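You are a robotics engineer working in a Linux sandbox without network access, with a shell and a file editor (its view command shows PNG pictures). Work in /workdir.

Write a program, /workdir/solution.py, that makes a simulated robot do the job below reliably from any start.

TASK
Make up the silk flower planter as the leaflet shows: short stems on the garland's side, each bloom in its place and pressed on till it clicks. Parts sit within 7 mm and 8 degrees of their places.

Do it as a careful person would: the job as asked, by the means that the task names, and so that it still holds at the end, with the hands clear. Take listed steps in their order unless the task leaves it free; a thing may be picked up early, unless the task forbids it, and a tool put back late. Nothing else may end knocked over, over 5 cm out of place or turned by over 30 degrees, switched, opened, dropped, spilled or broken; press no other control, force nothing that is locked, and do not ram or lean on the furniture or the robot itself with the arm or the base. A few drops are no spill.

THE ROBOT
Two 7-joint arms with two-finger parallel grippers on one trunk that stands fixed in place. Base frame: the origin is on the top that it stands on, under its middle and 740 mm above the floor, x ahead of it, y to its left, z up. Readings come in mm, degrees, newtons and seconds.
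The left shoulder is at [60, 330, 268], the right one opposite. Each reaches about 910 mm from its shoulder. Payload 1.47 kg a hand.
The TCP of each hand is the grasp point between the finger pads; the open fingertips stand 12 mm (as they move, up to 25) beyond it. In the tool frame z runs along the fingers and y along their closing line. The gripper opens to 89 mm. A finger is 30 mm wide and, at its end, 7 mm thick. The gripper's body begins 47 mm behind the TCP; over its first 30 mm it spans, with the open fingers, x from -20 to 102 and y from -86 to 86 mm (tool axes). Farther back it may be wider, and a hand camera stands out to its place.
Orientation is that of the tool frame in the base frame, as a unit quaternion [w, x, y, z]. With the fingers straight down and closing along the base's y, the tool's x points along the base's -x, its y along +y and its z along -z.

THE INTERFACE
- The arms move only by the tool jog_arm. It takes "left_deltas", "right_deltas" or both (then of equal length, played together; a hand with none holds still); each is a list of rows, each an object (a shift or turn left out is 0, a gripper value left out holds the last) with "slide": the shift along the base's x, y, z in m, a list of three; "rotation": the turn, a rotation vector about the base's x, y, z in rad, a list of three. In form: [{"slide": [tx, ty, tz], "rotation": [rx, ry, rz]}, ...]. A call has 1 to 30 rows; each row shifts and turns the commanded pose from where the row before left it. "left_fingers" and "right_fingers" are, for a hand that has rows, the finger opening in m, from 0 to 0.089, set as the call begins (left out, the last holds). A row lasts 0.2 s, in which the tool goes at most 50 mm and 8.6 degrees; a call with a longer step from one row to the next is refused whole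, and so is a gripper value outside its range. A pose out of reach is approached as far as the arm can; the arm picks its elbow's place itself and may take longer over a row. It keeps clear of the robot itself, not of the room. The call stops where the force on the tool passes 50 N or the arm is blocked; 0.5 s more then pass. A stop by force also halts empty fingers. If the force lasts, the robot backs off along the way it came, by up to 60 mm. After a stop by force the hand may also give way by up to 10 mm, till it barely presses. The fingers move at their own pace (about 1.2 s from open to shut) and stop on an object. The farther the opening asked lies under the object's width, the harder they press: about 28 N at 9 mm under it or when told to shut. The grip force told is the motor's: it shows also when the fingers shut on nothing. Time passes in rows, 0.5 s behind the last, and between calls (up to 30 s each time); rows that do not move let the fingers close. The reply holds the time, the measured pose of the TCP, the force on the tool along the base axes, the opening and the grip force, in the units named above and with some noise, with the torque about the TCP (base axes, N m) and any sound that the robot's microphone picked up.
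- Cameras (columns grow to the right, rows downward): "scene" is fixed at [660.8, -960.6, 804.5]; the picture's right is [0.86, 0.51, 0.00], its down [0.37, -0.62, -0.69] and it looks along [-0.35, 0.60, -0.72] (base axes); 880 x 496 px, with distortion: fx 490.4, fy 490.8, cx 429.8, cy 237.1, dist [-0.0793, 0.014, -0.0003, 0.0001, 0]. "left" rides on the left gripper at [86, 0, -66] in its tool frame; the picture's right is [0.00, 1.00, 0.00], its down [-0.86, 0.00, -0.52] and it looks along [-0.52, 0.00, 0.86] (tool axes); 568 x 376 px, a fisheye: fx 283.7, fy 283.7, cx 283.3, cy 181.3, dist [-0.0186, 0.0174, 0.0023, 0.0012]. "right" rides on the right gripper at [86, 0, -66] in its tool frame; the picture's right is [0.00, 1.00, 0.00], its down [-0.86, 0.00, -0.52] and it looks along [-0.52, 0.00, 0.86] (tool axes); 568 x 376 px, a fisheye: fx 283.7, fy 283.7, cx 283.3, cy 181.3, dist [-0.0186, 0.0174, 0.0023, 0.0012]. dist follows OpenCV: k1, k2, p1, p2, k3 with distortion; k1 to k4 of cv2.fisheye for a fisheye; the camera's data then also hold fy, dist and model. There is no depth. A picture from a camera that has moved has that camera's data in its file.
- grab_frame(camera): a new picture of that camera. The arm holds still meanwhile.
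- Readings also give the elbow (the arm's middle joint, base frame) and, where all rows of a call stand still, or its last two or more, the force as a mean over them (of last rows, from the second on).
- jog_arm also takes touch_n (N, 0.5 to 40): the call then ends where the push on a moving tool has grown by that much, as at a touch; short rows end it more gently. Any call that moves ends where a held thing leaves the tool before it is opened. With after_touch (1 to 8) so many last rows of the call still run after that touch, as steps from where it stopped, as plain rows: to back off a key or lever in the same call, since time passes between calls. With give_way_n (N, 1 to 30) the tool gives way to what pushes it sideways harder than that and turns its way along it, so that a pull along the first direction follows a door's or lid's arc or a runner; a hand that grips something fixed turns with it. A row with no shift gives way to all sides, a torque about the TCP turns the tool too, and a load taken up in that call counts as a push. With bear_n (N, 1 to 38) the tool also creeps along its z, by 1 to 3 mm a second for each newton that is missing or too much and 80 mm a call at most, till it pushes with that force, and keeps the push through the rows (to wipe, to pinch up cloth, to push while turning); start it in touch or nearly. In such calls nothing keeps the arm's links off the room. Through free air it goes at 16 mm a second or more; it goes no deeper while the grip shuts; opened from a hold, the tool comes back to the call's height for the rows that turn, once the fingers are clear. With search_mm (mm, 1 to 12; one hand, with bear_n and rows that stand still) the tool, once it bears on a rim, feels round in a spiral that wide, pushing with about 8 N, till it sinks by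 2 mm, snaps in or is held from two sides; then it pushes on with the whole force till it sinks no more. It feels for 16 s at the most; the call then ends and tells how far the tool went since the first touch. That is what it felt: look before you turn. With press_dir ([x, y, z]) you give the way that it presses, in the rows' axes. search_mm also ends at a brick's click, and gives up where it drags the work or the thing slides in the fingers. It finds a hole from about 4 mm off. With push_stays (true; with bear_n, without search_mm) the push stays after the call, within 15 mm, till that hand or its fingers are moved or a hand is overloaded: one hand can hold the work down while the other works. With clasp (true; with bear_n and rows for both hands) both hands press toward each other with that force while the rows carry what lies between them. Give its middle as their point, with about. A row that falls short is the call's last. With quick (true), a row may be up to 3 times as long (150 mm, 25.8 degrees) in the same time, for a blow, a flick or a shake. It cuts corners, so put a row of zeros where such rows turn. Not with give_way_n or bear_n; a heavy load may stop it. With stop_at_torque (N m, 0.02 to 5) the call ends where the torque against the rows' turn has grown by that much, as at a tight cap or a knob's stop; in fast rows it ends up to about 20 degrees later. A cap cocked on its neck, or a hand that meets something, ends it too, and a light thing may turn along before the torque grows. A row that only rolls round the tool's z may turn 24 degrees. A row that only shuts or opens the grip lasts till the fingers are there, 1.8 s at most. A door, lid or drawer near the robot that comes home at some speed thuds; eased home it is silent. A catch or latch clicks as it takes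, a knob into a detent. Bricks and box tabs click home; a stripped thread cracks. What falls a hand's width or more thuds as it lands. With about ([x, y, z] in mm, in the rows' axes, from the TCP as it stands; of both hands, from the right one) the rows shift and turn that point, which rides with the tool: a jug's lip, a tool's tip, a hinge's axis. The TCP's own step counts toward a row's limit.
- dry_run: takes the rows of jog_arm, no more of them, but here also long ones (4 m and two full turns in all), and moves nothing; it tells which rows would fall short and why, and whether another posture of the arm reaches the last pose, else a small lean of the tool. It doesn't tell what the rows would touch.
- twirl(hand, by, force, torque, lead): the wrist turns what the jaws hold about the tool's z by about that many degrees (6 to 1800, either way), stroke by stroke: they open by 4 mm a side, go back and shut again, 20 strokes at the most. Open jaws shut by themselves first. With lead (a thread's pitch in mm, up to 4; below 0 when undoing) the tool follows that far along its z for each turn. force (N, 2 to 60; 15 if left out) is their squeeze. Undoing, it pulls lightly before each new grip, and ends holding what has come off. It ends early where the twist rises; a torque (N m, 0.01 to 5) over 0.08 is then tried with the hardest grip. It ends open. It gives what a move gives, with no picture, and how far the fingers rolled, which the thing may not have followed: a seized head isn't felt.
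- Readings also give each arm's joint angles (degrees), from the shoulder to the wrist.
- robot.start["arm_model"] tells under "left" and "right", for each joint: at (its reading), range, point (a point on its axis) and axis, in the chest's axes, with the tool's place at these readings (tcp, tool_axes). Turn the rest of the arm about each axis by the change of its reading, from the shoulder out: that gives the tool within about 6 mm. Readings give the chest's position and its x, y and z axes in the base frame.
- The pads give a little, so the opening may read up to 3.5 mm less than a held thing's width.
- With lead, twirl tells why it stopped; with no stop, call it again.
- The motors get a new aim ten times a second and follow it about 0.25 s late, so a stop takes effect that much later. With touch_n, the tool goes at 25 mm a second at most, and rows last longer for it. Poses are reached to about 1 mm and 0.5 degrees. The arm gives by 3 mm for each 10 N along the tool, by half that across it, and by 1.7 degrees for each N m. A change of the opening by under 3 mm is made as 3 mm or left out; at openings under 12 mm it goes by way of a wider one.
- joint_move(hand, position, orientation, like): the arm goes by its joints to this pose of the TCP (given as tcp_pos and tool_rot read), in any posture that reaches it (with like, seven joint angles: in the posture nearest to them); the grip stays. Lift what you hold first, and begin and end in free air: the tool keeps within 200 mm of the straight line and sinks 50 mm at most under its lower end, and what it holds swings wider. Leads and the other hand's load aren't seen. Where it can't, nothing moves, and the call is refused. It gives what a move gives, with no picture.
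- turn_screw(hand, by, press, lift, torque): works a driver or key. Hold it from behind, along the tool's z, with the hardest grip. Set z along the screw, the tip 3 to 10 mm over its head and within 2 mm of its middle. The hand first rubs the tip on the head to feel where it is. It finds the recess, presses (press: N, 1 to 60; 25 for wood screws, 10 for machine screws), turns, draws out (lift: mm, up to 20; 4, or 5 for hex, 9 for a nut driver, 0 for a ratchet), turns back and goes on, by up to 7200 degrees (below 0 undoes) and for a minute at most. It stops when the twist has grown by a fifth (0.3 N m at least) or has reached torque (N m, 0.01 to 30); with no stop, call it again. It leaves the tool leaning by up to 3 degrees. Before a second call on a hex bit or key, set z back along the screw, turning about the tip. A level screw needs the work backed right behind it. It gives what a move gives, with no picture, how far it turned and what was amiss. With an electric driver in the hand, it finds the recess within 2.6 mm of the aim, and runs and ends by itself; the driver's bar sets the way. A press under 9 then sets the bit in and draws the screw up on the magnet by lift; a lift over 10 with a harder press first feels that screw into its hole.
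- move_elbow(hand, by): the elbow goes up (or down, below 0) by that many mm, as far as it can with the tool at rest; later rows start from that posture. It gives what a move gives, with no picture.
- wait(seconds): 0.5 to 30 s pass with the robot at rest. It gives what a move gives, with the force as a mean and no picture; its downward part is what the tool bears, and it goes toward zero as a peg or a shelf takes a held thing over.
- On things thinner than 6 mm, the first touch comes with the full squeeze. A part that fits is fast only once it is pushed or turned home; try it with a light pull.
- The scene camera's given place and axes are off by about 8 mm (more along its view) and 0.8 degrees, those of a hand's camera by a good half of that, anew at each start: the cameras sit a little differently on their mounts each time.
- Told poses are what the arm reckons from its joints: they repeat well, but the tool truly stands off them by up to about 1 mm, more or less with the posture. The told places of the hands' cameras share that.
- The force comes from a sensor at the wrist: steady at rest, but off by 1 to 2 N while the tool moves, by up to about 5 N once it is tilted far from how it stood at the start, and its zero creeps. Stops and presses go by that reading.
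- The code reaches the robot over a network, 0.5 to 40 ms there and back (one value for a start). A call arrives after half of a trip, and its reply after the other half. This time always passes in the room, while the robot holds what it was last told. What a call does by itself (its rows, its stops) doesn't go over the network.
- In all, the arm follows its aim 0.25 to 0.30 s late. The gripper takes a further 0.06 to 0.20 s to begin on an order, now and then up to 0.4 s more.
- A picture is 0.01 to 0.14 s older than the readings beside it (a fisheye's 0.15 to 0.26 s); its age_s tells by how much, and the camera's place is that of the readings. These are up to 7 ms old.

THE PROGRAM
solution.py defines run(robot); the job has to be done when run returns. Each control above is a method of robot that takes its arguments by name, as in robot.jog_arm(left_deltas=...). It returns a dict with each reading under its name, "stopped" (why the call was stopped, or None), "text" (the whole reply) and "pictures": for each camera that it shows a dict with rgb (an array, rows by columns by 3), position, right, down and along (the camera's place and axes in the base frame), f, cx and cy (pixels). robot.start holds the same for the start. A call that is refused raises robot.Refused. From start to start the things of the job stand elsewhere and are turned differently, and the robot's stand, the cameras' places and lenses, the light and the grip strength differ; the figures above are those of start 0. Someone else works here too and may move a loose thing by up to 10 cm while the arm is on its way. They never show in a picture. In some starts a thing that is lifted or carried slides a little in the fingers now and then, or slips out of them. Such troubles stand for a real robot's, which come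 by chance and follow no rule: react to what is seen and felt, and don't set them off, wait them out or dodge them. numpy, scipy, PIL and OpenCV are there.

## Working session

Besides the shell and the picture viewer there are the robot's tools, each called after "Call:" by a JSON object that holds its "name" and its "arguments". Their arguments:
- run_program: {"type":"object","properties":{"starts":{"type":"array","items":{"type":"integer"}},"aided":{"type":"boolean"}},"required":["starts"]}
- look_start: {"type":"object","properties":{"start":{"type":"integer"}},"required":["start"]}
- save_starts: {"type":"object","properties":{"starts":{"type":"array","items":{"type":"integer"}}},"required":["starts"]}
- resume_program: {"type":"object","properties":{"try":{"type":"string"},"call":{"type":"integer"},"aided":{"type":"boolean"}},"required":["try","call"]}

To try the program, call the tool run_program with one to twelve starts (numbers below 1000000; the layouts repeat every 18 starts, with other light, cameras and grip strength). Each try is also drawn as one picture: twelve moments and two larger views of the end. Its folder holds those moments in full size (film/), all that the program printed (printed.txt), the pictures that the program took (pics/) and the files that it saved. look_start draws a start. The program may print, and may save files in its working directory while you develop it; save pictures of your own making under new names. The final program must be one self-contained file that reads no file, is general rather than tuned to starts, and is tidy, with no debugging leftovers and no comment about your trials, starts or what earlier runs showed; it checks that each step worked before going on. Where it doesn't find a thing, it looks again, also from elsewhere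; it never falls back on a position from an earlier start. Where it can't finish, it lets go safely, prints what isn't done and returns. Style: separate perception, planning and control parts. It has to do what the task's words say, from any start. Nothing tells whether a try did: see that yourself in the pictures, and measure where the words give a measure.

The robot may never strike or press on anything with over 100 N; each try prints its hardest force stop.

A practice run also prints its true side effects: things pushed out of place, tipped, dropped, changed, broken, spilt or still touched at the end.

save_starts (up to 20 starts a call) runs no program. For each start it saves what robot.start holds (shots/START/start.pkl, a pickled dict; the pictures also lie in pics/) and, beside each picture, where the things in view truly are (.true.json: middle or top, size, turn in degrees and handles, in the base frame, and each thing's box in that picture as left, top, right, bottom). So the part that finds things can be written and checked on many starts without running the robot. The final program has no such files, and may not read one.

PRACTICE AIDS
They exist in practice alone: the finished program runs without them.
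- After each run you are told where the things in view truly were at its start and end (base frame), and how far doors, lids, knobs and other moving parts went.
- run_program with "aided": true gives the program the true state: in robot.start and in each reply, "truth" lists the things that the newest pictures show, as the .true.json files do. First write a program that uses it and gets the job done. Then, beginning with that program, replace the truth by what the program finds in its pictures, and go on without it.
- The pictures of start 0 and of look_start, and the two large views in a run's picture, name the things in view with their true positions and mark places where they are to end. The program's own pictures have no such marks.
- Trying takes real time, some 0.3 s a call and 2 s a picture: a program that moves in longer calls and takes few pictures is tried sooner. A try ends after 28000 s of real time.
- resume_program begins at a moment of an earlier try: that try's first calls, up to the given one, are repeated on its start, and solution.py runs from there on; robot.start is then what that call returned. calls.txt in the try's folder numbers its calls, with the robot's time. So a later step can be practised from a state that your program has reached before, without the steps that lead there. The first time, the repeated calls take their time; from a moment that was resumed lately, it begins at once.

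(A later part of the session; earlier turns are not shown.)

```bash
cd /workdir && cat src/e_find.py
```

```text
class Hull:
    """The space over the table that no view shows to be empty, colour by colour, apart from what is known."""
    COARSE, FINE = 9.0, 3.0

    def __init__(self, views, table, crates, known):
        self.views, self.table = views, table
        self.walls = [wall for crate in crates for wall in crate.walls()]
        self.pale = [crate.box for crate in crates if crate.kind in ("planter", "leaflet")]
        self.solids = [solid for crate in crates for solid in crate.solids()] + known
        cells = table.points(self.COARSE, np.arange(self.COARSE / 2, 200, self.COARSE)).reshape(-1, 3)
        self.cells = cells[table.holds(cells, 10)]
        self.classes = shown(views, self.cells, grow=4)

    def _kept(self, points, colours, grow):
        classes = shown(self.views, points, self.walls, grow)
        if colours == WHITE:
            for row, view in zip(classes, self.views):
                eye = view.pose.p
                ground = eye + (points - eye) * (eye[2] / np.maximum(eye[2] - points[:, 2:], 1))
                pale = [np.isfinite(box.crossed(eye, points)) for box in self.pale] + [~self.table.holds(ground, 25)]
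                row[np.any(pale, 0) & (row & WHITE > 0)] = 0
        yes, no = votes(classes, colours)
        return points[(yes >= 2) & (yes >= 4 * no + 1)]

    def points(self, colours):
        yes, no = votes(self.classes, colours, TABLE)
        cells = self.cells[(yes >= 2) & (yes > 2 * no)]
        cells = self._kept(cells[clearance(self.solids, cells, 0.0) > -2], colours, 4)
        points = (cells[:, None] + self.FINE * grid(*[(-1, 0, 1)] * 3).reshape(-1, 3) @ self.table.frame.R.T).reshape(-1, 3)
        return self._kept(points[clearance(self.solids, points, 0.0) > 2.5], colours, 0)


def longest_line(points):
    """A point on, and the way of, the longest unbroken straight row of the points, and that row's points."""
    a = points[RANDOM.integers(len(points), size=4000)]
    b = points[RANDOM.integers(len(points), size=4000)]
    pairs = np.flatnonzero((norm(a - b) > 30) & (norm(a - b) < 170))[:700]
    best = (0, None)
    for start, way in zip(a[pairs], unit(b - a)[pairs]):
        along = (points - start) @ way
        close = (norm(points - start - along[:, None] * way) < 3.5) & (np.abs(along) < 190)
        filled = np.bincount(((along[close] + 190) / 5).astype(int), minlength=77)
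        gains = np.cumsum(np.where(filled > 0, 1 + 0.03 * np.minimum(filled, 6), -0.8))
        end = np.argmax(gains - np.minimum.accumulate(gains))
        begin = np.argmin(gains[:end + 1])
        if gains[end] - gains[begin] > best[0]:
            best = gains[end] - gains[begin], close & (along + 190 > 5 * begin + 5) & (along + 190 < 5 * end + 5)
    return points[best[1]] if best[0] > 11 else None


def stems_on_line(middle, line, views, walls, kinds):
    """The stems along a line whose length and leaves suit the pictures best, each with its worth."""
    options = []
    for way in (line, -line):
        spots = middle + np.arange(-230.0, 230.0)[:, None] * way
        yes, no = votes(shown(views, spots, walls, grow=1), GREEN)
        green = np.cumsum(np.where(spots[:, 2] < -3, -3, (yes - 2 * no) / np.maximum(yes + 2 * no, 2)))
        ring = 9 * heading(np.arange(0, 360, 30.0)) @ axes_from(way, (0.36, 0.48, 0.8)).T
        yes, no = votes(shown(views, spots[:, None] + ring, walls), GREEN)
        leafy = np.cumsum(np.minimum((yes > no).mean(1), 0.4))
        for kind in kinds:
            length = STEM_LENGTH[kind]
            feet = np.arange(int(232 - length), 229)
            ends = feet + int(length)
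            floating = np.minimum(spots[feet, 2], spots[ends, 2]) > 42
            worth = (green[ends] - green[feet]) / 124 + (leafy[ends - 42] - leafy[ends - 60]) / 40 - 0.2 * floating
            peaks = np.flatnonzero(worth == ndimage.maximum_filter1d(worth, 13))
            options += [(worth[k], Part(kind, spots[feet[k]], way)) for k in peaks]
    options.sort(key=lambda option: -option[0])
    return [option for option in options[:5] if option[0] > options[0][0] - 0.3]


def best_stem(middle, line, views, walls, kinds=tuple(STEM_LENGTH)):
    """The stem that fits best along a line, the share of its outline that is seen, and its worth."""
    options = [(*fit(stem, views, walls, reaches=(6, 4, 2)), worth)
               for worth, stem in stems_on_line(middle, line, views, walls, kinds)]
    stem, share, worth = max(options, key=lambda option: 1.5 * option[1] + option[2])
    return stem.placed(Pose(max(2.8 - stem.foot[2], 0) * UP)), share, worth


def find_stems(hull):
    """The stems, the surest first."""
    points, found = hull.points(GREEN), []
    for _ in range(18):
        row = longest_line(points) if len(points) > 20 else None
        if row is None:
            break
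        line = np.linalg.svd(row - row.mean(0), full_matrices=False)[2][0]
        stem, share, worth = best_stem(row.mean(0), line, hull.views, hull.walls)
        taken = clearance([solid for _, seen in found for solid in seen.solids()], stem.probes(), 0.0)
        if share > 0.3 and share + worth > 1.0 and (taken < 3).mean() < 0.45:
            found.append((share, stem))
            points = points[clearance(stem.solids(), points, 0.0) > 4]
        points = points[cdist(points, row).min(1) > (2 if share > 0.3 else 6)]
    return [stem for _, stem in sorted(found, key=lambda pair: -pair[0])]


SHIFT_ONLY = (10, 10, 15, 1e-3, 1e-3, 1e-3)


def find_blooms(hull, kind):
    """The blooms of one colour."""
    points, blooms = hull.points(COLOURS[kind]), []
    for _ in range(4):
        if len(points) < 250:
            break
        tries = points[RANDOM.integers(len(points), size=200)]
        middle = tries[np.argmax((cdist(tries, points) < 20).sum(1))]
        for _ in range(4):
            middle = points[norm(points - middle) < 26].mean(0)
        bloom, share = fit(Part(kind, middle - BLOOM_WAIST * UP, UP), hull.views, hull.walls, SHIFT_ONLY)
        filled = (norm(points - bloom.middle) < 24).sum() > 350
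        if share > 0.4 and filled and all(norm(bloom.middle - seen.middle) > 30 for seen in blooms):
            blooms.append(bloom)
        points = points[norm(points - middle) > 30]
    return blooms


def socket_evidence(middle, axes, views, walls):
    """For each axis that a bloom with this middle may have, how well the views show its socket there."""
    sockets = middle - axes * (BLOOM_WAIST - 4.5)
    probes = sockets[:, None] + 2.5 * grid(*[(-1, 1)] * 3).reshape(-1, 3)
    evidence = np.zeros(len(axes))
    for view, classes in zip(views, shown(views, probes, walls)):
        sight = unit(probes - view.pose.p)
        beyond = np.maximum(((probes - middle) * sight).sum(-1, keepdims=True), 0)
        bare = norm(probes - beyond * sight - middle) > BLOOM_WIDTH / 2 - 3
        evidence += (np.where(classes & (GREEN | OLIVE) > 0, 1.0, -0.7 * (classes > 0)) * bare).mean(1)
    return evidence


def study_bloom(bloom, views, walls, ground):
    """The bloom with its lean, which its socket gives away, and the share of its outline that is seen.

    One whose waist is as high over the ground as when it stands, and whose socket isn't seen aside, stands."""
    bloom, share = fit(bloom, views, walls, SHIFT_ONLY)
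    middle = bloom.middle
    leans = np.array([UP] + [turn(heading(yaw), lean) @ UP for lean in range(12, 100, 12) for yaw in range(0, 360, 12)])
    low = middle[2] - ground < BLOOM_WAIST - 3
    likely = np.exp(-((angle_between(leans, UP) - 52) / 25) ** 2) if low else np.exp(-(angle_between(leans, UP) / 10) ** 2)
    axis = leans[np.argmax(socket_evidence(middle, leans, views, walls) + 0.5 * likely)]
    leaning, leaning_share = fit(Part(bloom.kind, middle - BLOOM_WAIST * axis, axis), views, walls, (5, 5, 5, 8, 8, 8), reaches=(5, 3, 2))
    if leaning.lean > 9:
        return leaning, leaning_share
    return fit(Part(bloom.kind, leaning.middle - BLOOM_WAIST * UP, UP), views, walls, SHIFT_ONLY, reaches=(3, 2))


# How a part may have slid along itself (mm) or turned between the pads (degrees); the first is none.
SLIPS = [(0, 0)] + [(0, twist) for twist in (-8, 8, -16, 16, -24, 24)] + [(slide, 0) for slide in (-6, 6, -12, 12)]


def study_load(load, view):
    """The load as the hand's own picture shows it, in the tool frame; None if it isn't there."""
    believed = load.placed(view.tool)
    if load.kind == "holder":
        seen, count = fit_holes(believed, [view.bare()], reach=15, doubt=(8, 0.5, 3, 0.2, 4, 0.2))
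        if seen.pose.gap(believed.pose)[1] < 2.2:
            seen, count = fit_holes(believed, [view.bare()], reach=15, doubt=(8, 0.5, 3, 0.2, 0.2, 0.2))
        return seen.placed(view.tool.inverse()) if count >= 2 else None
    along = (np.array([0, 0, fingertip(7) - 8]) - load.foot) @ load.axis
    pivot, bare = view.tool * Pose(load.at(along), axes_from(load.axis, (0, 1, 0))), [view.bare()]
    doubt = (0.5, 1.0, 3.0, 3.0, 1.5, 1e-3) if load.is_stem else (1.0, 1.5, 1.5, 3.0, 5.0, 1e-3)
    starts = [pivot.nudged([0, 0, slide, twist, 0, 0]) for slide, twist in SLIPS]
    fits = [fit(believed.placed(start * pivot.inverse()), bare, (), doubt, start, reaches=(10, 6, 3, 2)) for start in starts]
    seen, share = max(fits, key=lambda found: found[1])
    if share < max(fits[0][1] + 0.14, 0.66):
        seen, share = fits[0]
    return seen.placed(view.tool.inverse()) if share > 0.13 else None
```

```bash
cd /workdir && cat src/f_scene.py
```

```text
@dataclass
class Scene:
    """What is known of the things on the table. Mounted parts are kept by (hole, kind), in the holder's frame."""
    table: Table
    fixtures: list
    crates: dict = field(default_factory=dict)
    loose: list = field(default_factory=list)
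    mounted: dict = field(default_factory=dict)
    views: list = field(default_factory=list)
    garland_known: bool = False

    @property
    def holder(self):
        return self.crates["holder"]

    @property
    def seated(self):
        return "holder" in self.crates and self.holder.seated

    def things(self):
        return [*self.crates.values(), *self.loose, *(self.standing(*key) for key in self.mounted)]

    def room(self, without=()):
        """The solids that stand on the table, and the wall."""
        return [self.table.wall()] + [solid for thing in self.things() if thing not in without for solid in thing.solids()]

    def walls(self, without=None):
        return [wall for crate in self.crates.values() if crate is not without for wall in crate.walls()]

    def ground(self, point):
        """The height of the top under a point."""
        boxes = [crate.box for kind, crate in self.crates.items() if kind in ("block", "board", "holder")]
        tops = [box.bounds[1][2] for box in boxes if box.distance(np.array([*point[:2], box.pose.p[2]])) < 0]
        return max(tops, default=0.0)

    def standing(self, hole, kind):
        return self.mounted[hole, kind].placed(self.holder.pose)

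    def place(self, hole, kind):
        """Where a part belongs."""
        if kind == "holder":
            return Crate(kind, self.crates["planter"].pose.shifted(PLANTER_FLOOR * UP))
        if kind in STEM_LENGTH:
            return Part(kind, self.holder.pose.out(HOLES[hole] - HOLE_DEPTH * UP), UP)
        return Part(kind, self.standing(hole, stem_for(hole)).tip - (PIN + 1) * UP, UP)

    def open_steps(self):
        """For each of the leaflet's steps that isn't done, the parts still wanted, by hole."""
        steps = [{hole: kind for hole, kind in step.items() if not ((hole, kind) in self.mounted or kind == "holder" and self.seated)}
                 for step in STEPS]
        return [step for step in steps if step]

    def wanted(self):
        return Counter(kind for step in self.open_steps() for kind in step.values() if kind != "holder")

    def unseen(self, held=()):
        """The kinds of things that should be on the table, unless they are held, and have not been found."""
        wanted = Counter(["holder", "planter", "leaflet", "block", "board"]) + self.wanted()
        return list((wanted - Counter(thing.kind for thing in [*self.crates.values(), *self.loose, *held])).elements())

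    def add(self, thing):
        if isinstance(thing, Crate):
            self.crates[thing.kind] = thing
        else:
            self.loose.append(thing)

    def remove(self, thing):
        if isinstance(thing, Crate):
            del self.crates[thing.kind]
        else:
            self.loose.remove(thing)

    def mount(self, hole, part):
        self.mounted[hole, part.kind] = part.placed(self.holder.pose.inverse())

    def take_stock(self, views):
        """Find everything afresh in pictures of the whole table."""
        self.views = views
        self._find_crates(views)
        if self.seated:
            for hole, kind in list(self.mounted):
                if presence(self.standing(hole, kind), views, self.walls()) < -0.2:
                    del self.mounted[hole, kind]
        standing = [solid for key in self.mounted for solid in self.standing(*key).solids()] if self.seated else []
        hull = Hull(views, self.table, self.crates.values(), self.fixtures + standing)
        self.loose = []
        for part in find_stems(hull) + [bloom for kind in BLOOMS for bloom in find_blooms(hull, kind)]:
            if not self._adopt(part) and sum(part.kind == known.kind for known in self.loose) < self.wanted()[part.kind]:
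                self.loose.append(part)

    def _find_crates(self, views):
        holder = find_holder(views, self.table, PLANTER_FLOOR if self.seated else 0.0)
        if holder and self.garland_known:
            holder = self.holder.placed(self.holder.motion_to(holder))
        self.crates = {"holder": holder} if holder else {"holder": self.holder} if self.garland_known else {}
        for kind in ("leaflet", "planter", "block", "board"):
            if kind == "planter" and self.seated:
                crate = holder and Crate(kind, upright(level(holder.pose.p), bearing(holder.pose.R[:, 0])))
            else:
                crate = find_crate(kind, views, self.table, [known.box for known in self.crates.values()])
            if crate:
                self.crates[kind] = fit_rim(crate, views) if kind == "planter" else crate

    def _adopt(self, part):
        """Count a stem as mounted if it stands where one of its kind is wanted."""
        holes = [hole for step in self.open_steps() for hole, kind in step.items() if kind == part.kind]
        for hole in holes if part.is_stem and self.garland_known else []:
            if norm(part.foot - self.place(hole, part.kind).foot) < 5 and part.lean < 5:
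                self.mount(hole, part)
                return True
        return False

    def confirm(self, views, near, reach=260.0):
        """Make sure that the things near a point are still where they were seen."""
        for thing in self.things():
            if norm(thing.middle - near) < reach and thing.kind != "leaflet":
                if presence(thing, views, self.walls(thing)) < (0 if isinstance(thing, Crate) else -0.3):
                    raise Trouble(f"{name(thing)} is no longer where it was seen")

    def restudy(self, thing, views):
        """Place a loose thing anew by close pictures."""
        walls = self.walls(thing)
        if thing.kind == "holder":
            seen, count = fit_holes(thing, views, reach=12, doubt=(10, 10, 3, 1, 1, 5))
            sure = count >= 3
        elif thing.is_stem:
            seen, share, _ = best_stem(thing.middle, thing.axis, views, walls, [thing.kind])
            sure = share > 0.3
        else:
            seen, share = study_bloom(thing, views, walls, self.ground(thing.middle))
            sure = share > 0.3
        if not sure:
            raise Trouble(f"{name(thing)} is not made out from close by")
        self.remove(thing)
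        self.add(seen)
        return seen

    def restudy_holder(self, views):
        """Place the seated holder anew by its empty holes."""
        holder, count = fit_holes(self.holder, views, reach=9, doubt=(3, 3, 1, 0.05, 0.05, 1))
        if count < 2:
            raise Trouble("the holder's holes are not where they were seen")
        self.crates["holder"] = holder

    def restudy_stem(self, hole, views):
        """Place a mounted stem anew; it may lean a little in its hole."""
        stem = self.standing(hole, stem_for(hole))
        stem, share = fit(stem, views, self.walls(), (3, 3, 1.5, 1.5, 1.5, 1e-3), Pose(stem.at(HOLE_DEPTH)), reaches=(8, 4, 2))
        if share < 0.25:
            raise Trouble(f"the stem in hole {hole} is not where it was seen")
        self.mount(hole, stem)

    def turn_to_garland(self, views):
        """Set the holder's -y on the garland's side, if the views tell which that is."""
        planter = Crate("planter", self.holder.placed(self.holder.motion_to(self.crates["planter"])).pose)
        front, back = garland_shares(planter, views, self.walls(self.crates["planter"]))
        self.garland_known = max(np.nan_to_num([front, back])) > 0.05
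        if np.nan_to_num(back) > np.nan_to_num(front):
            self.crates["holder"] = Crate("holder", self.holder.frames()[1])


def stem_for(hole):
    return "long" if hole % 2 else "short"


def name(thing):
    return f"the {thing.kind}" + (" stem" if thing.kind in STEM_LENGTH else " bloom" if thing.kind in BLOOMS else "")


def find_holder(views, table, floor):
    """The holder by its outline and then by its holes, which also tell how high it stands."""
    holder = find_crate("holder", views, table, floor=floor, least=0.6)
    if holder is None:
        return None
    placed, count = fit_holes(holder, views, reach=14, doubt=(10, 10, 10, 2, 2, 5))
    if count < 8:
        return holder
    for height in (0.0, PLANTER_FLOOR):
        if abs(placed.pose.p[2] - height) < 4 and angle_between(placed.pose.R[:, 2], UP) < 3:
            return fit_holes(Crate("holder", upright(level(placed.pose.p) + height * UP, bearing(placed.pose.R[:, 0]))), views)[0]
    return placed
```

```bash
cd /workdir && cat src/k_kin.py src/l_body.py src/m_world.py src/n_route.py src/o_look.py
```

```text
# ======================================================================================
# Planning
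# ======================================================================================

class Kinematics:
    """One arm's joints. All methods work on many postures at once (rows of seven degrees)."""

    def __init__(self, model, chest):
        self.low, self.high = np.array(model["range"], float).T
        frame = Pose(chest)
        self.points, self.axes = [], []
        for point, axis, at in zip(model["point"], model["axis"], model["at"]):
            self.points.append(frame.out(point))
            self.axes.append(frame.R @ unit(axis))
            frame = frame * Pose().turned(turn(axis, -at), np.array(point))
        self.points, self.axes = np.array(self.points), np.array(self.axes)
        tool_axes = Rotation.from_matrix(np.array(model["tool_axes"]).T).as_matrix()
        self.tool = frame * Pose(model["tcp"], tool_axes)
        self.shoulder = self.points[0]
        self._cross = np.array([np.cross(np.eye(3), a) for a in self.axes])

    def links(self, q):
        """Turn and shift of the foot and the seven links from the posture with all joints at 0."""
        q = np.radians(np.atleast_2d(q))
        R = np.empty((len(q), 8, 3, 3))
        t = np.zeros((len(q), 8, 3))
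        R[:, 0] = np.eye(3)
        sin, versine = np.sin(q)[..., None, None], 1 - np.cos(q)[..., None, None]
        joint = np.eye(3) + sin * self._cross + versine * (self._cross @ self._cross)
        for i in range(7):
            R[:, i + 1] = R[:, i] @ joint[:, i]
            t[:, i + 1] = t[:, i] + (R[:, i] - R[:, i + 1]) @ self.points[i]
        return R, t

    def tool_poses(self, R, t):
        return t[:, 7] + R[:, 7] @ self.tool.p, R[:, 7] @ self.tool.R

    def pose(self, q):
        p, R = self.tool_poses(*self.links(q))
        return Pose(p[0], R[0])

    def room(self, q):
        """Degrees to the nearest end of a joint's range."""
        return np.minimum(q - self.low, self.high - q).min(-1)

    def solve(self, p, R, seeds, steps=30, centring=0.0):
        """Postures near the seeds that put the tool at places p with axes R, and which of them do."""
        q = np.array(seeds, float)
        lever = 250.0
        middle, half = (self.low + self.high) / 2, (self.high - self.low) / 2
        for step in range(steps + 1):
            link_R, link_t = self.links(q)
            tool_p, tool_R = self.tool_poses(link_R, link_t)
            spin = Rotation.from_matrix(R @ tool_R.transpose(0, 2, 1)).as_rotvec()
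            error = np.concatenate([(p - tool_p) / lever, spin], 1)
            size = norm(error)
            if step == steps or (not centring and size.max() < 2e-4):
                break
            axes = np.einsum("nkij,kj->nki", link_R[:, :7], self.axes)
            points = np.einsum("nkij,kj->nki", link_R[:, :7], self.points) + link_t[:, :7]
            Jt = np.concatenate([np.cross(axes, tool_p[:, None] - points) / lever, axes], 2)
            J = Jt.transpose(0, 2, 1)
            pull = -centring * ((q - middle) / half) ** 3 * (step < steps - 6)
            damping = (1e-5 + 0.05 * np.minimum(size, 1) ** 2)[:, None, None] * np.eye(6)
            wanted = error[..., None] - J @ pull[..., None]
            move = (Jt @ np.linalg.solve(J @ Jt + damping, wanted))[..., 0] + pull
            move *= np.minimum(1, 0.6 / np.maximum(np.abs(move).max(1, keepdims=True), 1e-9))
            q = np.clip(q + np.degrees(move), self.low, self.high)
        return q, size < 2e-3


def mirrored(spheres, signs):
    return np.vstack([spheres, spheres * [*signs, 1]])


# The right arm's foot and first six links, from the shoulder, with all joints at 0. The left is its mirror image.
LINK_SPHERES = [
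    beads((0, 0, -250, 52), (0, 0, -130, 50)),
    beads((0, 0, -90, 50), (0, 0, 0, 52)),
    beads((0, 82, 0, 54), (0, 78, 85, 48), (0, 0, 110, 50), (0, 0, 170, 47)),
    beads((0, 0, 205, 47), (52, 0, 293, 52)),
    beads((52, -82, 293, 52), (-20, -75, 355, 46), (-25, 0, 385, 46), (-25, 0, 440, 44)),
    beads((-25, 0, 470, 43), (-25, -50, 530, 38), (-25, -58, 635, 42)),
    beads((-25, 12, 635, 44), (-101, 0, 630, 44), (-101, 0, 700, 41)),
]
BACK_OF_HAND = np.vstack([
    beads((0, 0, -175, 40), (0, 0, -150, 39)),
    mirrored(beads((0, 16, -125, 37), (2, 22, -95, 31), (4, 28, -70, 26)), (1, -1, 1)),
    beads((4, -40, -59, 13), (4, 40, -59, 13), spacing=1.6),
    mirrored(beads((-10, -40, -56, 11), (-10, 40, -56, 11), spacing=1.3) - [4, 0, 0, 0], (-1, 1, 1)) + [4, 0, 0, 0],
    mirrored(beads((-45, 7, -110, 17), (-45, 7, -92, 17), spacing=1.2), (1, -1, 1)),
    beads((42, 0, -118, 9), (76, 0, -94, 9), spacing=1.6),
    [(91, 0, -81, 20), (0, -44, -166, 12), (0, 44, -166, 12)],
])
FINGER_HALF_WIDTH = 15.5


def fingertip(opening):
    """How far the fingertips stand beyond the TCP."""
    return np.sqrt(55.0 ** 2 - (opening / 2 - 9) ** 2) - 30


def hand_spheres(opening):
    """The gripper at this opening as spheres in the tool frame."""
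    y, tip = opening / 2, fingertip(opening)
    pad = [(x, y + 3.3, tip - z, 3.5) for x in np.linspace(-12.3, 12.3, 5) for z in np.linspace(3.3, 36, 6)]
    crank = np.interp(opening, (0, 44, 89), (44, 62, 78)), np.interp(opening, (0, 8, 44, 89), (-43, -45, -51, -70))
    finger = np.vstack([
        pad,
        [(x, y + thick, tip - 0.3, 0.3) for x in (0.3 - FINGER_HALF_WIDTH, FINGER_HALF_WIDTH - 0.3) for thick in (0.3, 6.2)],
        beads((0, y + 6, tip - 15, 8), (0, y + 6, tip - 36, 8), spacing=1.3),
        mirrored(beads((7, y + 11, tip - 45, 8), (7, 20, -75, 8), spacing=2.0)[:3], (-1, 1, 1)),
        beads((0, y + 19, tip - 53, 8), (0, *crank, 8), (0, 46, crank[1] - 14, 8), spacing=9),
        [(0, (y + 19 + crank[0]) / 2, (tip - 53 + crank[1]) / 2, 8)],
    ])
    return np.vstack([BACK_OF_HAND, mirrored(finger, (1, -1, 1))])


class Unexplored:
    """All that might stand on the table before it has been looked at. Nothing tall stands at the arms' feet."""

    def __init__(self, table, feet):
        self.table, self.feet = table, level(feet)
        self.bounds = np.array([-2000, -2000, 0]), np.array([2000, 2000, 275])

    def distance(self, points):
        top = np.interp(cdist(level(points), self.feet).min(1), (170, 260), (150, 275))
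        return np.where(self.table.holds(points, -40), points[:, 2] - top, FAR)


TABLE_TOP = Box(Pose(), (-2000, -2000, -300), (2000, 2000, 0))
CAMERA_POLE = [Turned((-12, 0, 0), UP, [(0, 52), (105, 52), (150, 30), (640, 30), (650, 100), (950, 100)]),
               Box(Pose(), (-115, -28, 85), (48, 28, 115))]
POLE_SPHERES = np.vstack([beads((-12, 0, 10, 62), (-12, 0, 100, 58)), beads((-12, 0, 140, 36), (-12, 0, 650, 36)),
                          beads((-100, 0, 100, 32), (25, 0, 100, 32))])


def carried(spheres, R, t):
    """Centres of these spheres for each of many turns and shifts."""
    return spheres[:, :3] @ R.transpose(0, 2, 1) + t[:, None]


class Arm(Kinematics):
    """An arm's joints together with its shape. It doesn't lean far back, nor straighten its elbow or wrist."""
    LEAST = (-180, -72, -180, 33, -180, 6, -180)

    def __init__(self, hand, model, chest):
        super().__init__(model, chest)
        side = 1 if hand == "right" else -1
        self.hand, self.low = hand, np.maximum(self.low, self.LEAST)
        self.shape = [spheres * [1, side, 1, 1] + [*self.shoulder, 0] for spheres in LINK_SPHERES]
        self.link_of = np.concatenate([[k] * len(spheres) for k, spheres in enumerate(self.shape)])
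        self.link_radii = np.concatenate([spheres[:, 3] for spheres in self.shape])
        self.flange = np.array([[*(level(self.shoulder) + 45 * heading(yaw)), 28] for yaw in range(0, 360, 30)])

    def link_centres(self, R, t):
        return np.concatenate([carried(spheres, R[:, k], t[:, k]) for k, spheres in enumerate(self.shape)], 1)

    def solids(self, q, tool_spheres, berth=0.0):
        """The arm at rest as an obstacle, from its foot out; all but the foot is thicker by the berth."""
        centres = self.link_centres(*self.links(q))[0]
        links = np.column_stack([centres, self.link_radii + berth * (self.link_of >= 2)])
        tool = placed_spheres(tool_spheres, self.pose(q)) + [0, 0, 0, berth]
        return [Balls(links[self.link_of < 2]), Balls(links[(self.link_of >= 2) & (self.link_of < 5)]),
                Balls(links[self.link_of >= 5]), Balls(tool)]


class Space:
    """Where one arm may go, with its gripper and load as given, among the solids of the room and the robot."""
    LINK_GAP, ROBOT_GAP, SELF_GAP, JOINT_GAP = 22.0, 22.0, 6.0, 7.0

    def __init__(self, arm, tool_spheres, room, robot):
        self.arm, self.tool_spheres, self.room, self.robot = arm, tool_spheres, room, robot

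    def among(self, room):
        return Space(self.arm, self.tool_spheres, room, self.robot)

    def tool_gap(self, p, R):
        """The gap between the room and the gripper with its load, for many poses."""
        return clearance(self.room, carried(self.tool_spheres, R, p), self.tool_spheres[:, 3]).min(1)

    def arm_slack(self, q):
        """What is left of the safety gaps that concern the links and the robot itself."""
        arm = self.arm
        R, t = arm.links(q)
        p, tool_R = arm.tool_poses(R, t)
        links, radii = arm.link_centres(R, t), arm.link_radii
        moving = arm.link_of >= 2
        bulky = self.tool_spheres[self.tool_spheres[:, 3] > 7.5]
        tool = carried(bulky, tool_R, p)
        slack = [clearance(self.room, links[:, moving], radii[moving]).min(1) - self.LINK_GAP,
                 clearance(self.robot, links[:, moving], radii[moving]).min(1) - self.ROBOT_GAP,
                 clearance(self.robot, tool, bulky[:, 3]).min(1) - self.ROBOT_GAP + 10,
                 3 * (arm.room(q) - self.JOINT_GAP)]
        for near, far, far_radii, gap in (
                (arm.link_of <= 3, tool, bulky[:, 3], self.ROBOT_GAP),
                (arm.link_of == 4, tool, bulky[:, 3], self.SELF_GAP),
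                (arm.link_of == 5, tool[:, bulky[:, 2] > -140], bulky[bulky[:, 2] > -140, 3], self.SELF_GAP),
                (arm.link_of <= 2, links[:, arm.link_of >= 5], radii[arm.link_of >= 5], self.SELF_GAP + 8),
                (arm.link_of <= 1, links[:, arm.link_of == 4], radii[arm.link_of == 4], self.SELF_GAP + 8)):
            a = links[:, near]
            square = (a * a).sum(-1)[:, :, None] + (far * far).sum(-1)[:, None] - 2 * a @ far.transpose(0, 2, 1)
            slack.append((np.sqrt(np.maximum(square, 0)) - radii[near, None] - far_radii).min((1, 2)) - gap)
        return np.min(slack, 0)

    def slack(self, q, gap):
        """Above 0 where the postures are free, with this gap round the gripper."""
        q = np.atleast_2d(q)
        return np.minimum(self.arm_slack(q), self.tool_gap(*self.arm.tool_poses(*self.arm.links(q))) - gap)


JOINT_WEIGHT = np.array([1.0, 1.0, 0.8, 0.8, 0.55, 0.55, 0.3])
TRAVEL_GAP = 22.0


def effort(a, b):
    return norm((a - b) * JOINT_WEIGHT)


def strain(q):
    """How far postures are from an easy one: elbow up, joints well inside their ranges and out of line."""
    q = np.atleast_2d(q)
    return (0.5 * np.abs(q[:, 2]) + 0.25 * np.abs(q[:, 4]) + np.maximum(np.abs(q[:, 1]) - 65, 0)
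            + 1.5 * np.maximum(np.abs(q[:, [0, 2, 4, 6]]) - 145, 0).sum(1)
            + 2.0 * np.maximum(55 - q[:, 3], 0) + 1.5 * np.maximum(np.abs(q[:, 5] - 90) - 60, 0))


def seed_postures(arm, p, count):
    """Rough postures from which to solve for each of the places p; count for each."""
    p = np.repeat(p, count, 0)
    way = np.degrees(np.arctan2(*(p - arm.shoulder)[:, [1, 0]].T)) * arm.axes[0][2]
    seeds = RANDOM.normal([0, 0, 0, 110, 0, 70, 0], [30, 25, 35, 20, 60, 45, 100], (len(p), 7))
    seeds[:, 0] += way
    return np.clip(seeds, arm.low + 10, arm.high - 10)


def postures(space, poses, count=10, near=None):
    """Free postures for the poses, as (index of the pose, joints, slack)."""
    p, R = np.array([pose.p for pose in poses]), np.array([pose.R for pose in poses])
    seeds = seed_postures(space.arm, p, count)
    if near is not None:
        seeds[::count] = near
    index = np.repeat(np.arange(len(poses)), count)
    q, solved = space.arm.solve(p[index], R[index], seeds, steps=24, centring=0.25)
    index, q = index[solved], q[solved]
    slack = space.arm_slack(q) if len(q) else np.zeros(0)
    return index[slack > 0], q[slack > 0], slack[slack > 0]


def follow(space, q, poses):
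    """The postures that straight moves through the poses lead to from q, or None where they are not free."""
    here, path = space.arm.pose(q), [q]
    for pose in poses:
        distance, angle = here.gap(pose)
        for share in np.linspace(0, 1, int(max(distance / 30, angle / 10)) + 2)[1:]:
            step = here.toward(pose, share)
            q, solved = space.arm.solve(step.p, step.R, path[-1][None], steps=8)
            if not solved[0] or np.abs(q[0] - path[-1]).max() > 28:
                return None
            path.append(q[0])
        here = pose
    path = np.array(path)
    return path if space.arm_slack(path).min() > min(-4, space.arm_slack(path[:1])[0] - 2) else None


def route(space, start, goal):
    """Postures to pass, each in a straight line of the joints, from start to goal; None if none is found."""
    ends = np.array([start, goal])
    lack = np.maximum(1.0 - space.slack(ends, TRAVEL_GAP), 0)
    if lack[1] > TRAVEL_GAP + 6:
        return None

    def free(a, b):
        """The share of the way from a to b that is free. Near the ends, the gaps may be as small as there."""
        q = np.linspace(a, b, int(effort(a, b) / 1.2) + 2)
        pardon = np.max([lack[k] * np.clip(1.15 - effort(q, ends[k]) / 25, 0, 1) for k in (0, 1)], 0)
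        for first in range(0, len(q), 24):
            hits = np.flatnonzero(space.slack(q[first:first + 24], TRAVEL_GAP) + pardon[first:first + 24] < 0)
            if len(hits):
                return max(first + hits[0] - 2, 0) / (len(q) - 1)
        return 1.0

    if free(start, goal) == 1:
        return [goal]
    trees = [[(start, None)], [(goal, None)]]
    for tree in trees:
        pose = space.arm.pose(tree[0][0])
        for rise in (60, 130, 220):
            q, solved = space.arm.solve(pose.p + rise * UP, pose.R, tree[-1][0][None])
            if solved[0] and free(tree[-1][0], q[0]) == 1:
                tree.append((q[0], tree[-1]))

    def grow(tree, target):
        parent = min(tree, key=lambda node: effort(node[0], target))
        share = free(parent[0], target)
        if share == 1 or share * effort(parent[0], target) > 4:
            tree.append((parent[0] + share * (target - parent[0]), parent))
            return tree[-1], share == 1
        return None, False

    def trail(node):
        return [] if node is None else trail(node[1]) + [node[0]]

    for attempt in range(400):
        side = attempt % 2
        if attempt < 2:
            node = trees[side][-1]
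        else:
            blend = start + RANDOM.random() * (goal - start)
            spread = min(20 + attempt / 3, 70) / JOINT_WEIGHT ** 0.7
            node, _ = grow(trees[side], np.clip(RANDOM.normal(blend, spread), space.arm.low, space.arm.high))
        if node is None:
            continue
        other, joined = grow(trees[1 - side], node[0])
        if joined:
            a, b = (node, other) if side == 0 else (other, node)
            return shortened(trail(a) + trail(b)[::-1][1:], free)[1:]
    return None


def shortened(path, free):
    for _ in range(2):
        kept = [path[0]]
        at = 0
        while at < len(path) - 1:
            at = next((k for k in range(len(path) - 1, at + 1, -1) if free(path[at], path[k]) == 1), at + 1)
            kept.append(path[at])
        for k in range(1, len(kept) - 1):
            for share in (0.6, 0.3):
                nearer = kept[k] + share * ((kept[k - 1] + kept[k + 1]) / 2 - kept[k])
                if free(kept[k - 1], nearer) == 1 and free(nearer, kept[k + 1]) == 1:
                    kept[k] = nearer
                    break
        path = kept
    return path


HAND_EYE = Pose((86, 0, -66), axes_from((-0.517, 0, 0.856), (0, 1, 0)))


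def looking(target, distance, slant, yaw, aim=(0.0, 0.0)):
    """The tool pose whose camera looks at the target toward this yaw, slanted from straight down.

    The target then shows so many degrees to the right of the picture's middle, and so many away from the fingers."""
    along = heading(yaw) * np.sin(np.radians(slant)) - UP * np.cos(np.radians(slant))
    sight = Pose(target - distance * along, axes_from(along, heading(yaw + 90)))
    return sight * Pose(R=turn((1, 0, 0), aim[1]) @ turn((0, 1, 0), aim[0])).inverse() * HAND_EYE.inverse()


def viewpoints(target, distance, slant, yaw, side, taken=()):
    """Tool poses for a close picture from one side (-1, 0 or 1) of a yaw, and what each costs.

    They keep away from the places of cameras already taken."""
    poses, costs = [], []
    for swing, steeper, farther in itertools.product((0, -15, 15, -35, 35, -60, 60, -100, 100, 180), (0, 14, -12, 30), (0, 45, 100)):
        pose = looking(target, distance + farther, slant - steeper, yaw + 32 * side + swing, (-12 * side, 9))
        apart = min((angle_between((pose * HAND_EYE).p - target, eye - target) for eye in taken), default=90)
        if slant - steeper >= 0 and apart > 14:
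            poses.append(pose)
            costs.append(0.7 * abs(swing) + abs(steeper) + 0.35 * farther + 4 * max(28 - apart, 0))
    return poses, costs


def best_posture(space, here, poses, costs=None, gap=TRAVEL_GAP):
    """The easiest free posture for one of the poses, as (index, joints); None if there is none."""
    costs = np.zeros(len(poses)) if costs is None else np.asarray(costs, float)
    gaps = space.tool_gap(np.array([pose.p for pose in poses]), np.array([pose.R for pose in poses]))
    free = [k for k in np.argsort(costs, kind="stable") if gaps[k] > gap]
    for first in range(0, len(free), 24):
        batch = np.array(free[first:first + 24])
        index, q, slack = postures(space, [poses[k] for k in batch], max(8, 96 // len(batch)), here)
        if len(q):
            best = np.argmin(costs[batch[index]] + strain(q) + 0.3 * effort(q, here) - np.minimum(slack, 15))
            return batch[index[best]], q[best]
    return None


def parking(space, here, work):
    """A posture close by in which the arm is drawn back from the work, a solid."""
    q = RANDOM.uniform([here[0] - 130, -50, 0, 50, 0, 25, here[6]], [here[0] + 130, 10, 0, 130, 0, 100, here[6]], (400, 7))
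    q = q[space.slack(q, TRAVEL_GAP) > 15]
    R, t = space.arm.links(q)
    p, tool_R = space.arm.tool_poses(R, t)
    centres = np.concatenate([space.arm.link_centres(R, t), carried(space.tool_spheres[::12], tool_R, p)], 1)
    intrusion = np.maximum(150 - work.distance(centres), 0).mean(1)
    ranked = q[np.argsort(intrusion + 0.15 * effort(q, here) + 0.3 * strain(q))]
    if not len(ranked):
        raise Trouble(f"the {space.arm.hand} arm finds no place to wait")
    direct = (goal for goal in ranked[:60] if space.slack(np.linspace(here, goal, 40)[8:], TRAVEL_GAP).min() > 0)
    return next(direct, ranked[0])


def spots_to_survey(view, table, shoulders):
    """The spots within the arms' reach at which the fixed camera does not show bare table."""
    spots = table.points(35.0).reshape(-1, 3)
    reach = cdist(spots, level(shoulders)).min(1)
    spots = spots[(reach < 800) & (reach > 70) & (spots[:, 0] > -40) & (table.wall().distance(spots) > 70)]
    bare = cv2.erode((view.classes == TABLE).astype(np.uint8), np.ones((21, 21)))
    return spots[view.read(bare, view.pixels(spots)) == 0]


class Coverage:
    """Which spots have been seen steeply from how many places, and where a camera would add most."""

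    def __init__(self, spots, height):
        self.spots, self.eyes, self.counts, self.wanted = spots, [], np.zeros(len(spots)), 4
        eyes = np.unique(np.round(level(spots) / 130), axis=0) * 130 + height * UP
        self.poses = [looking(eye, 0, 18, yaw) for eye in eyes for yaw in range(0, 360, 45)]

    def _seen(self, view, eye):
        return view.read(~view.hidden, view.pixels(self.spots, eye)) & (angle_between(eye.p - self.spots, UP) < 50)

    def add(self, view):
        self.counts += self._seen(view, view.pose)
        self.eyes.append(view.pose.p)

    def next_posture(self, space, here, sample):
        """The posture for the most useful next picture, if one is worth taking; the sample is any picture of that hand."""
        lack = np.maximum(self.wanted - self.counts, 0)
        eyes = [pose * HAND_EYE for pose in self.poses]
        gains = np.array([(cdist([eye.p], self.eyes).min() > 120) * lack[self._seen(sample, eye)].sum() for eye in eyes])
        useful = np.flatnonzero(gains > 18)
        found = len(useful) and best_posture(space, here, [self.poses[k] for k in useful], -200 * gains[useful] / gains.max())
        return found[1] if found else None
```

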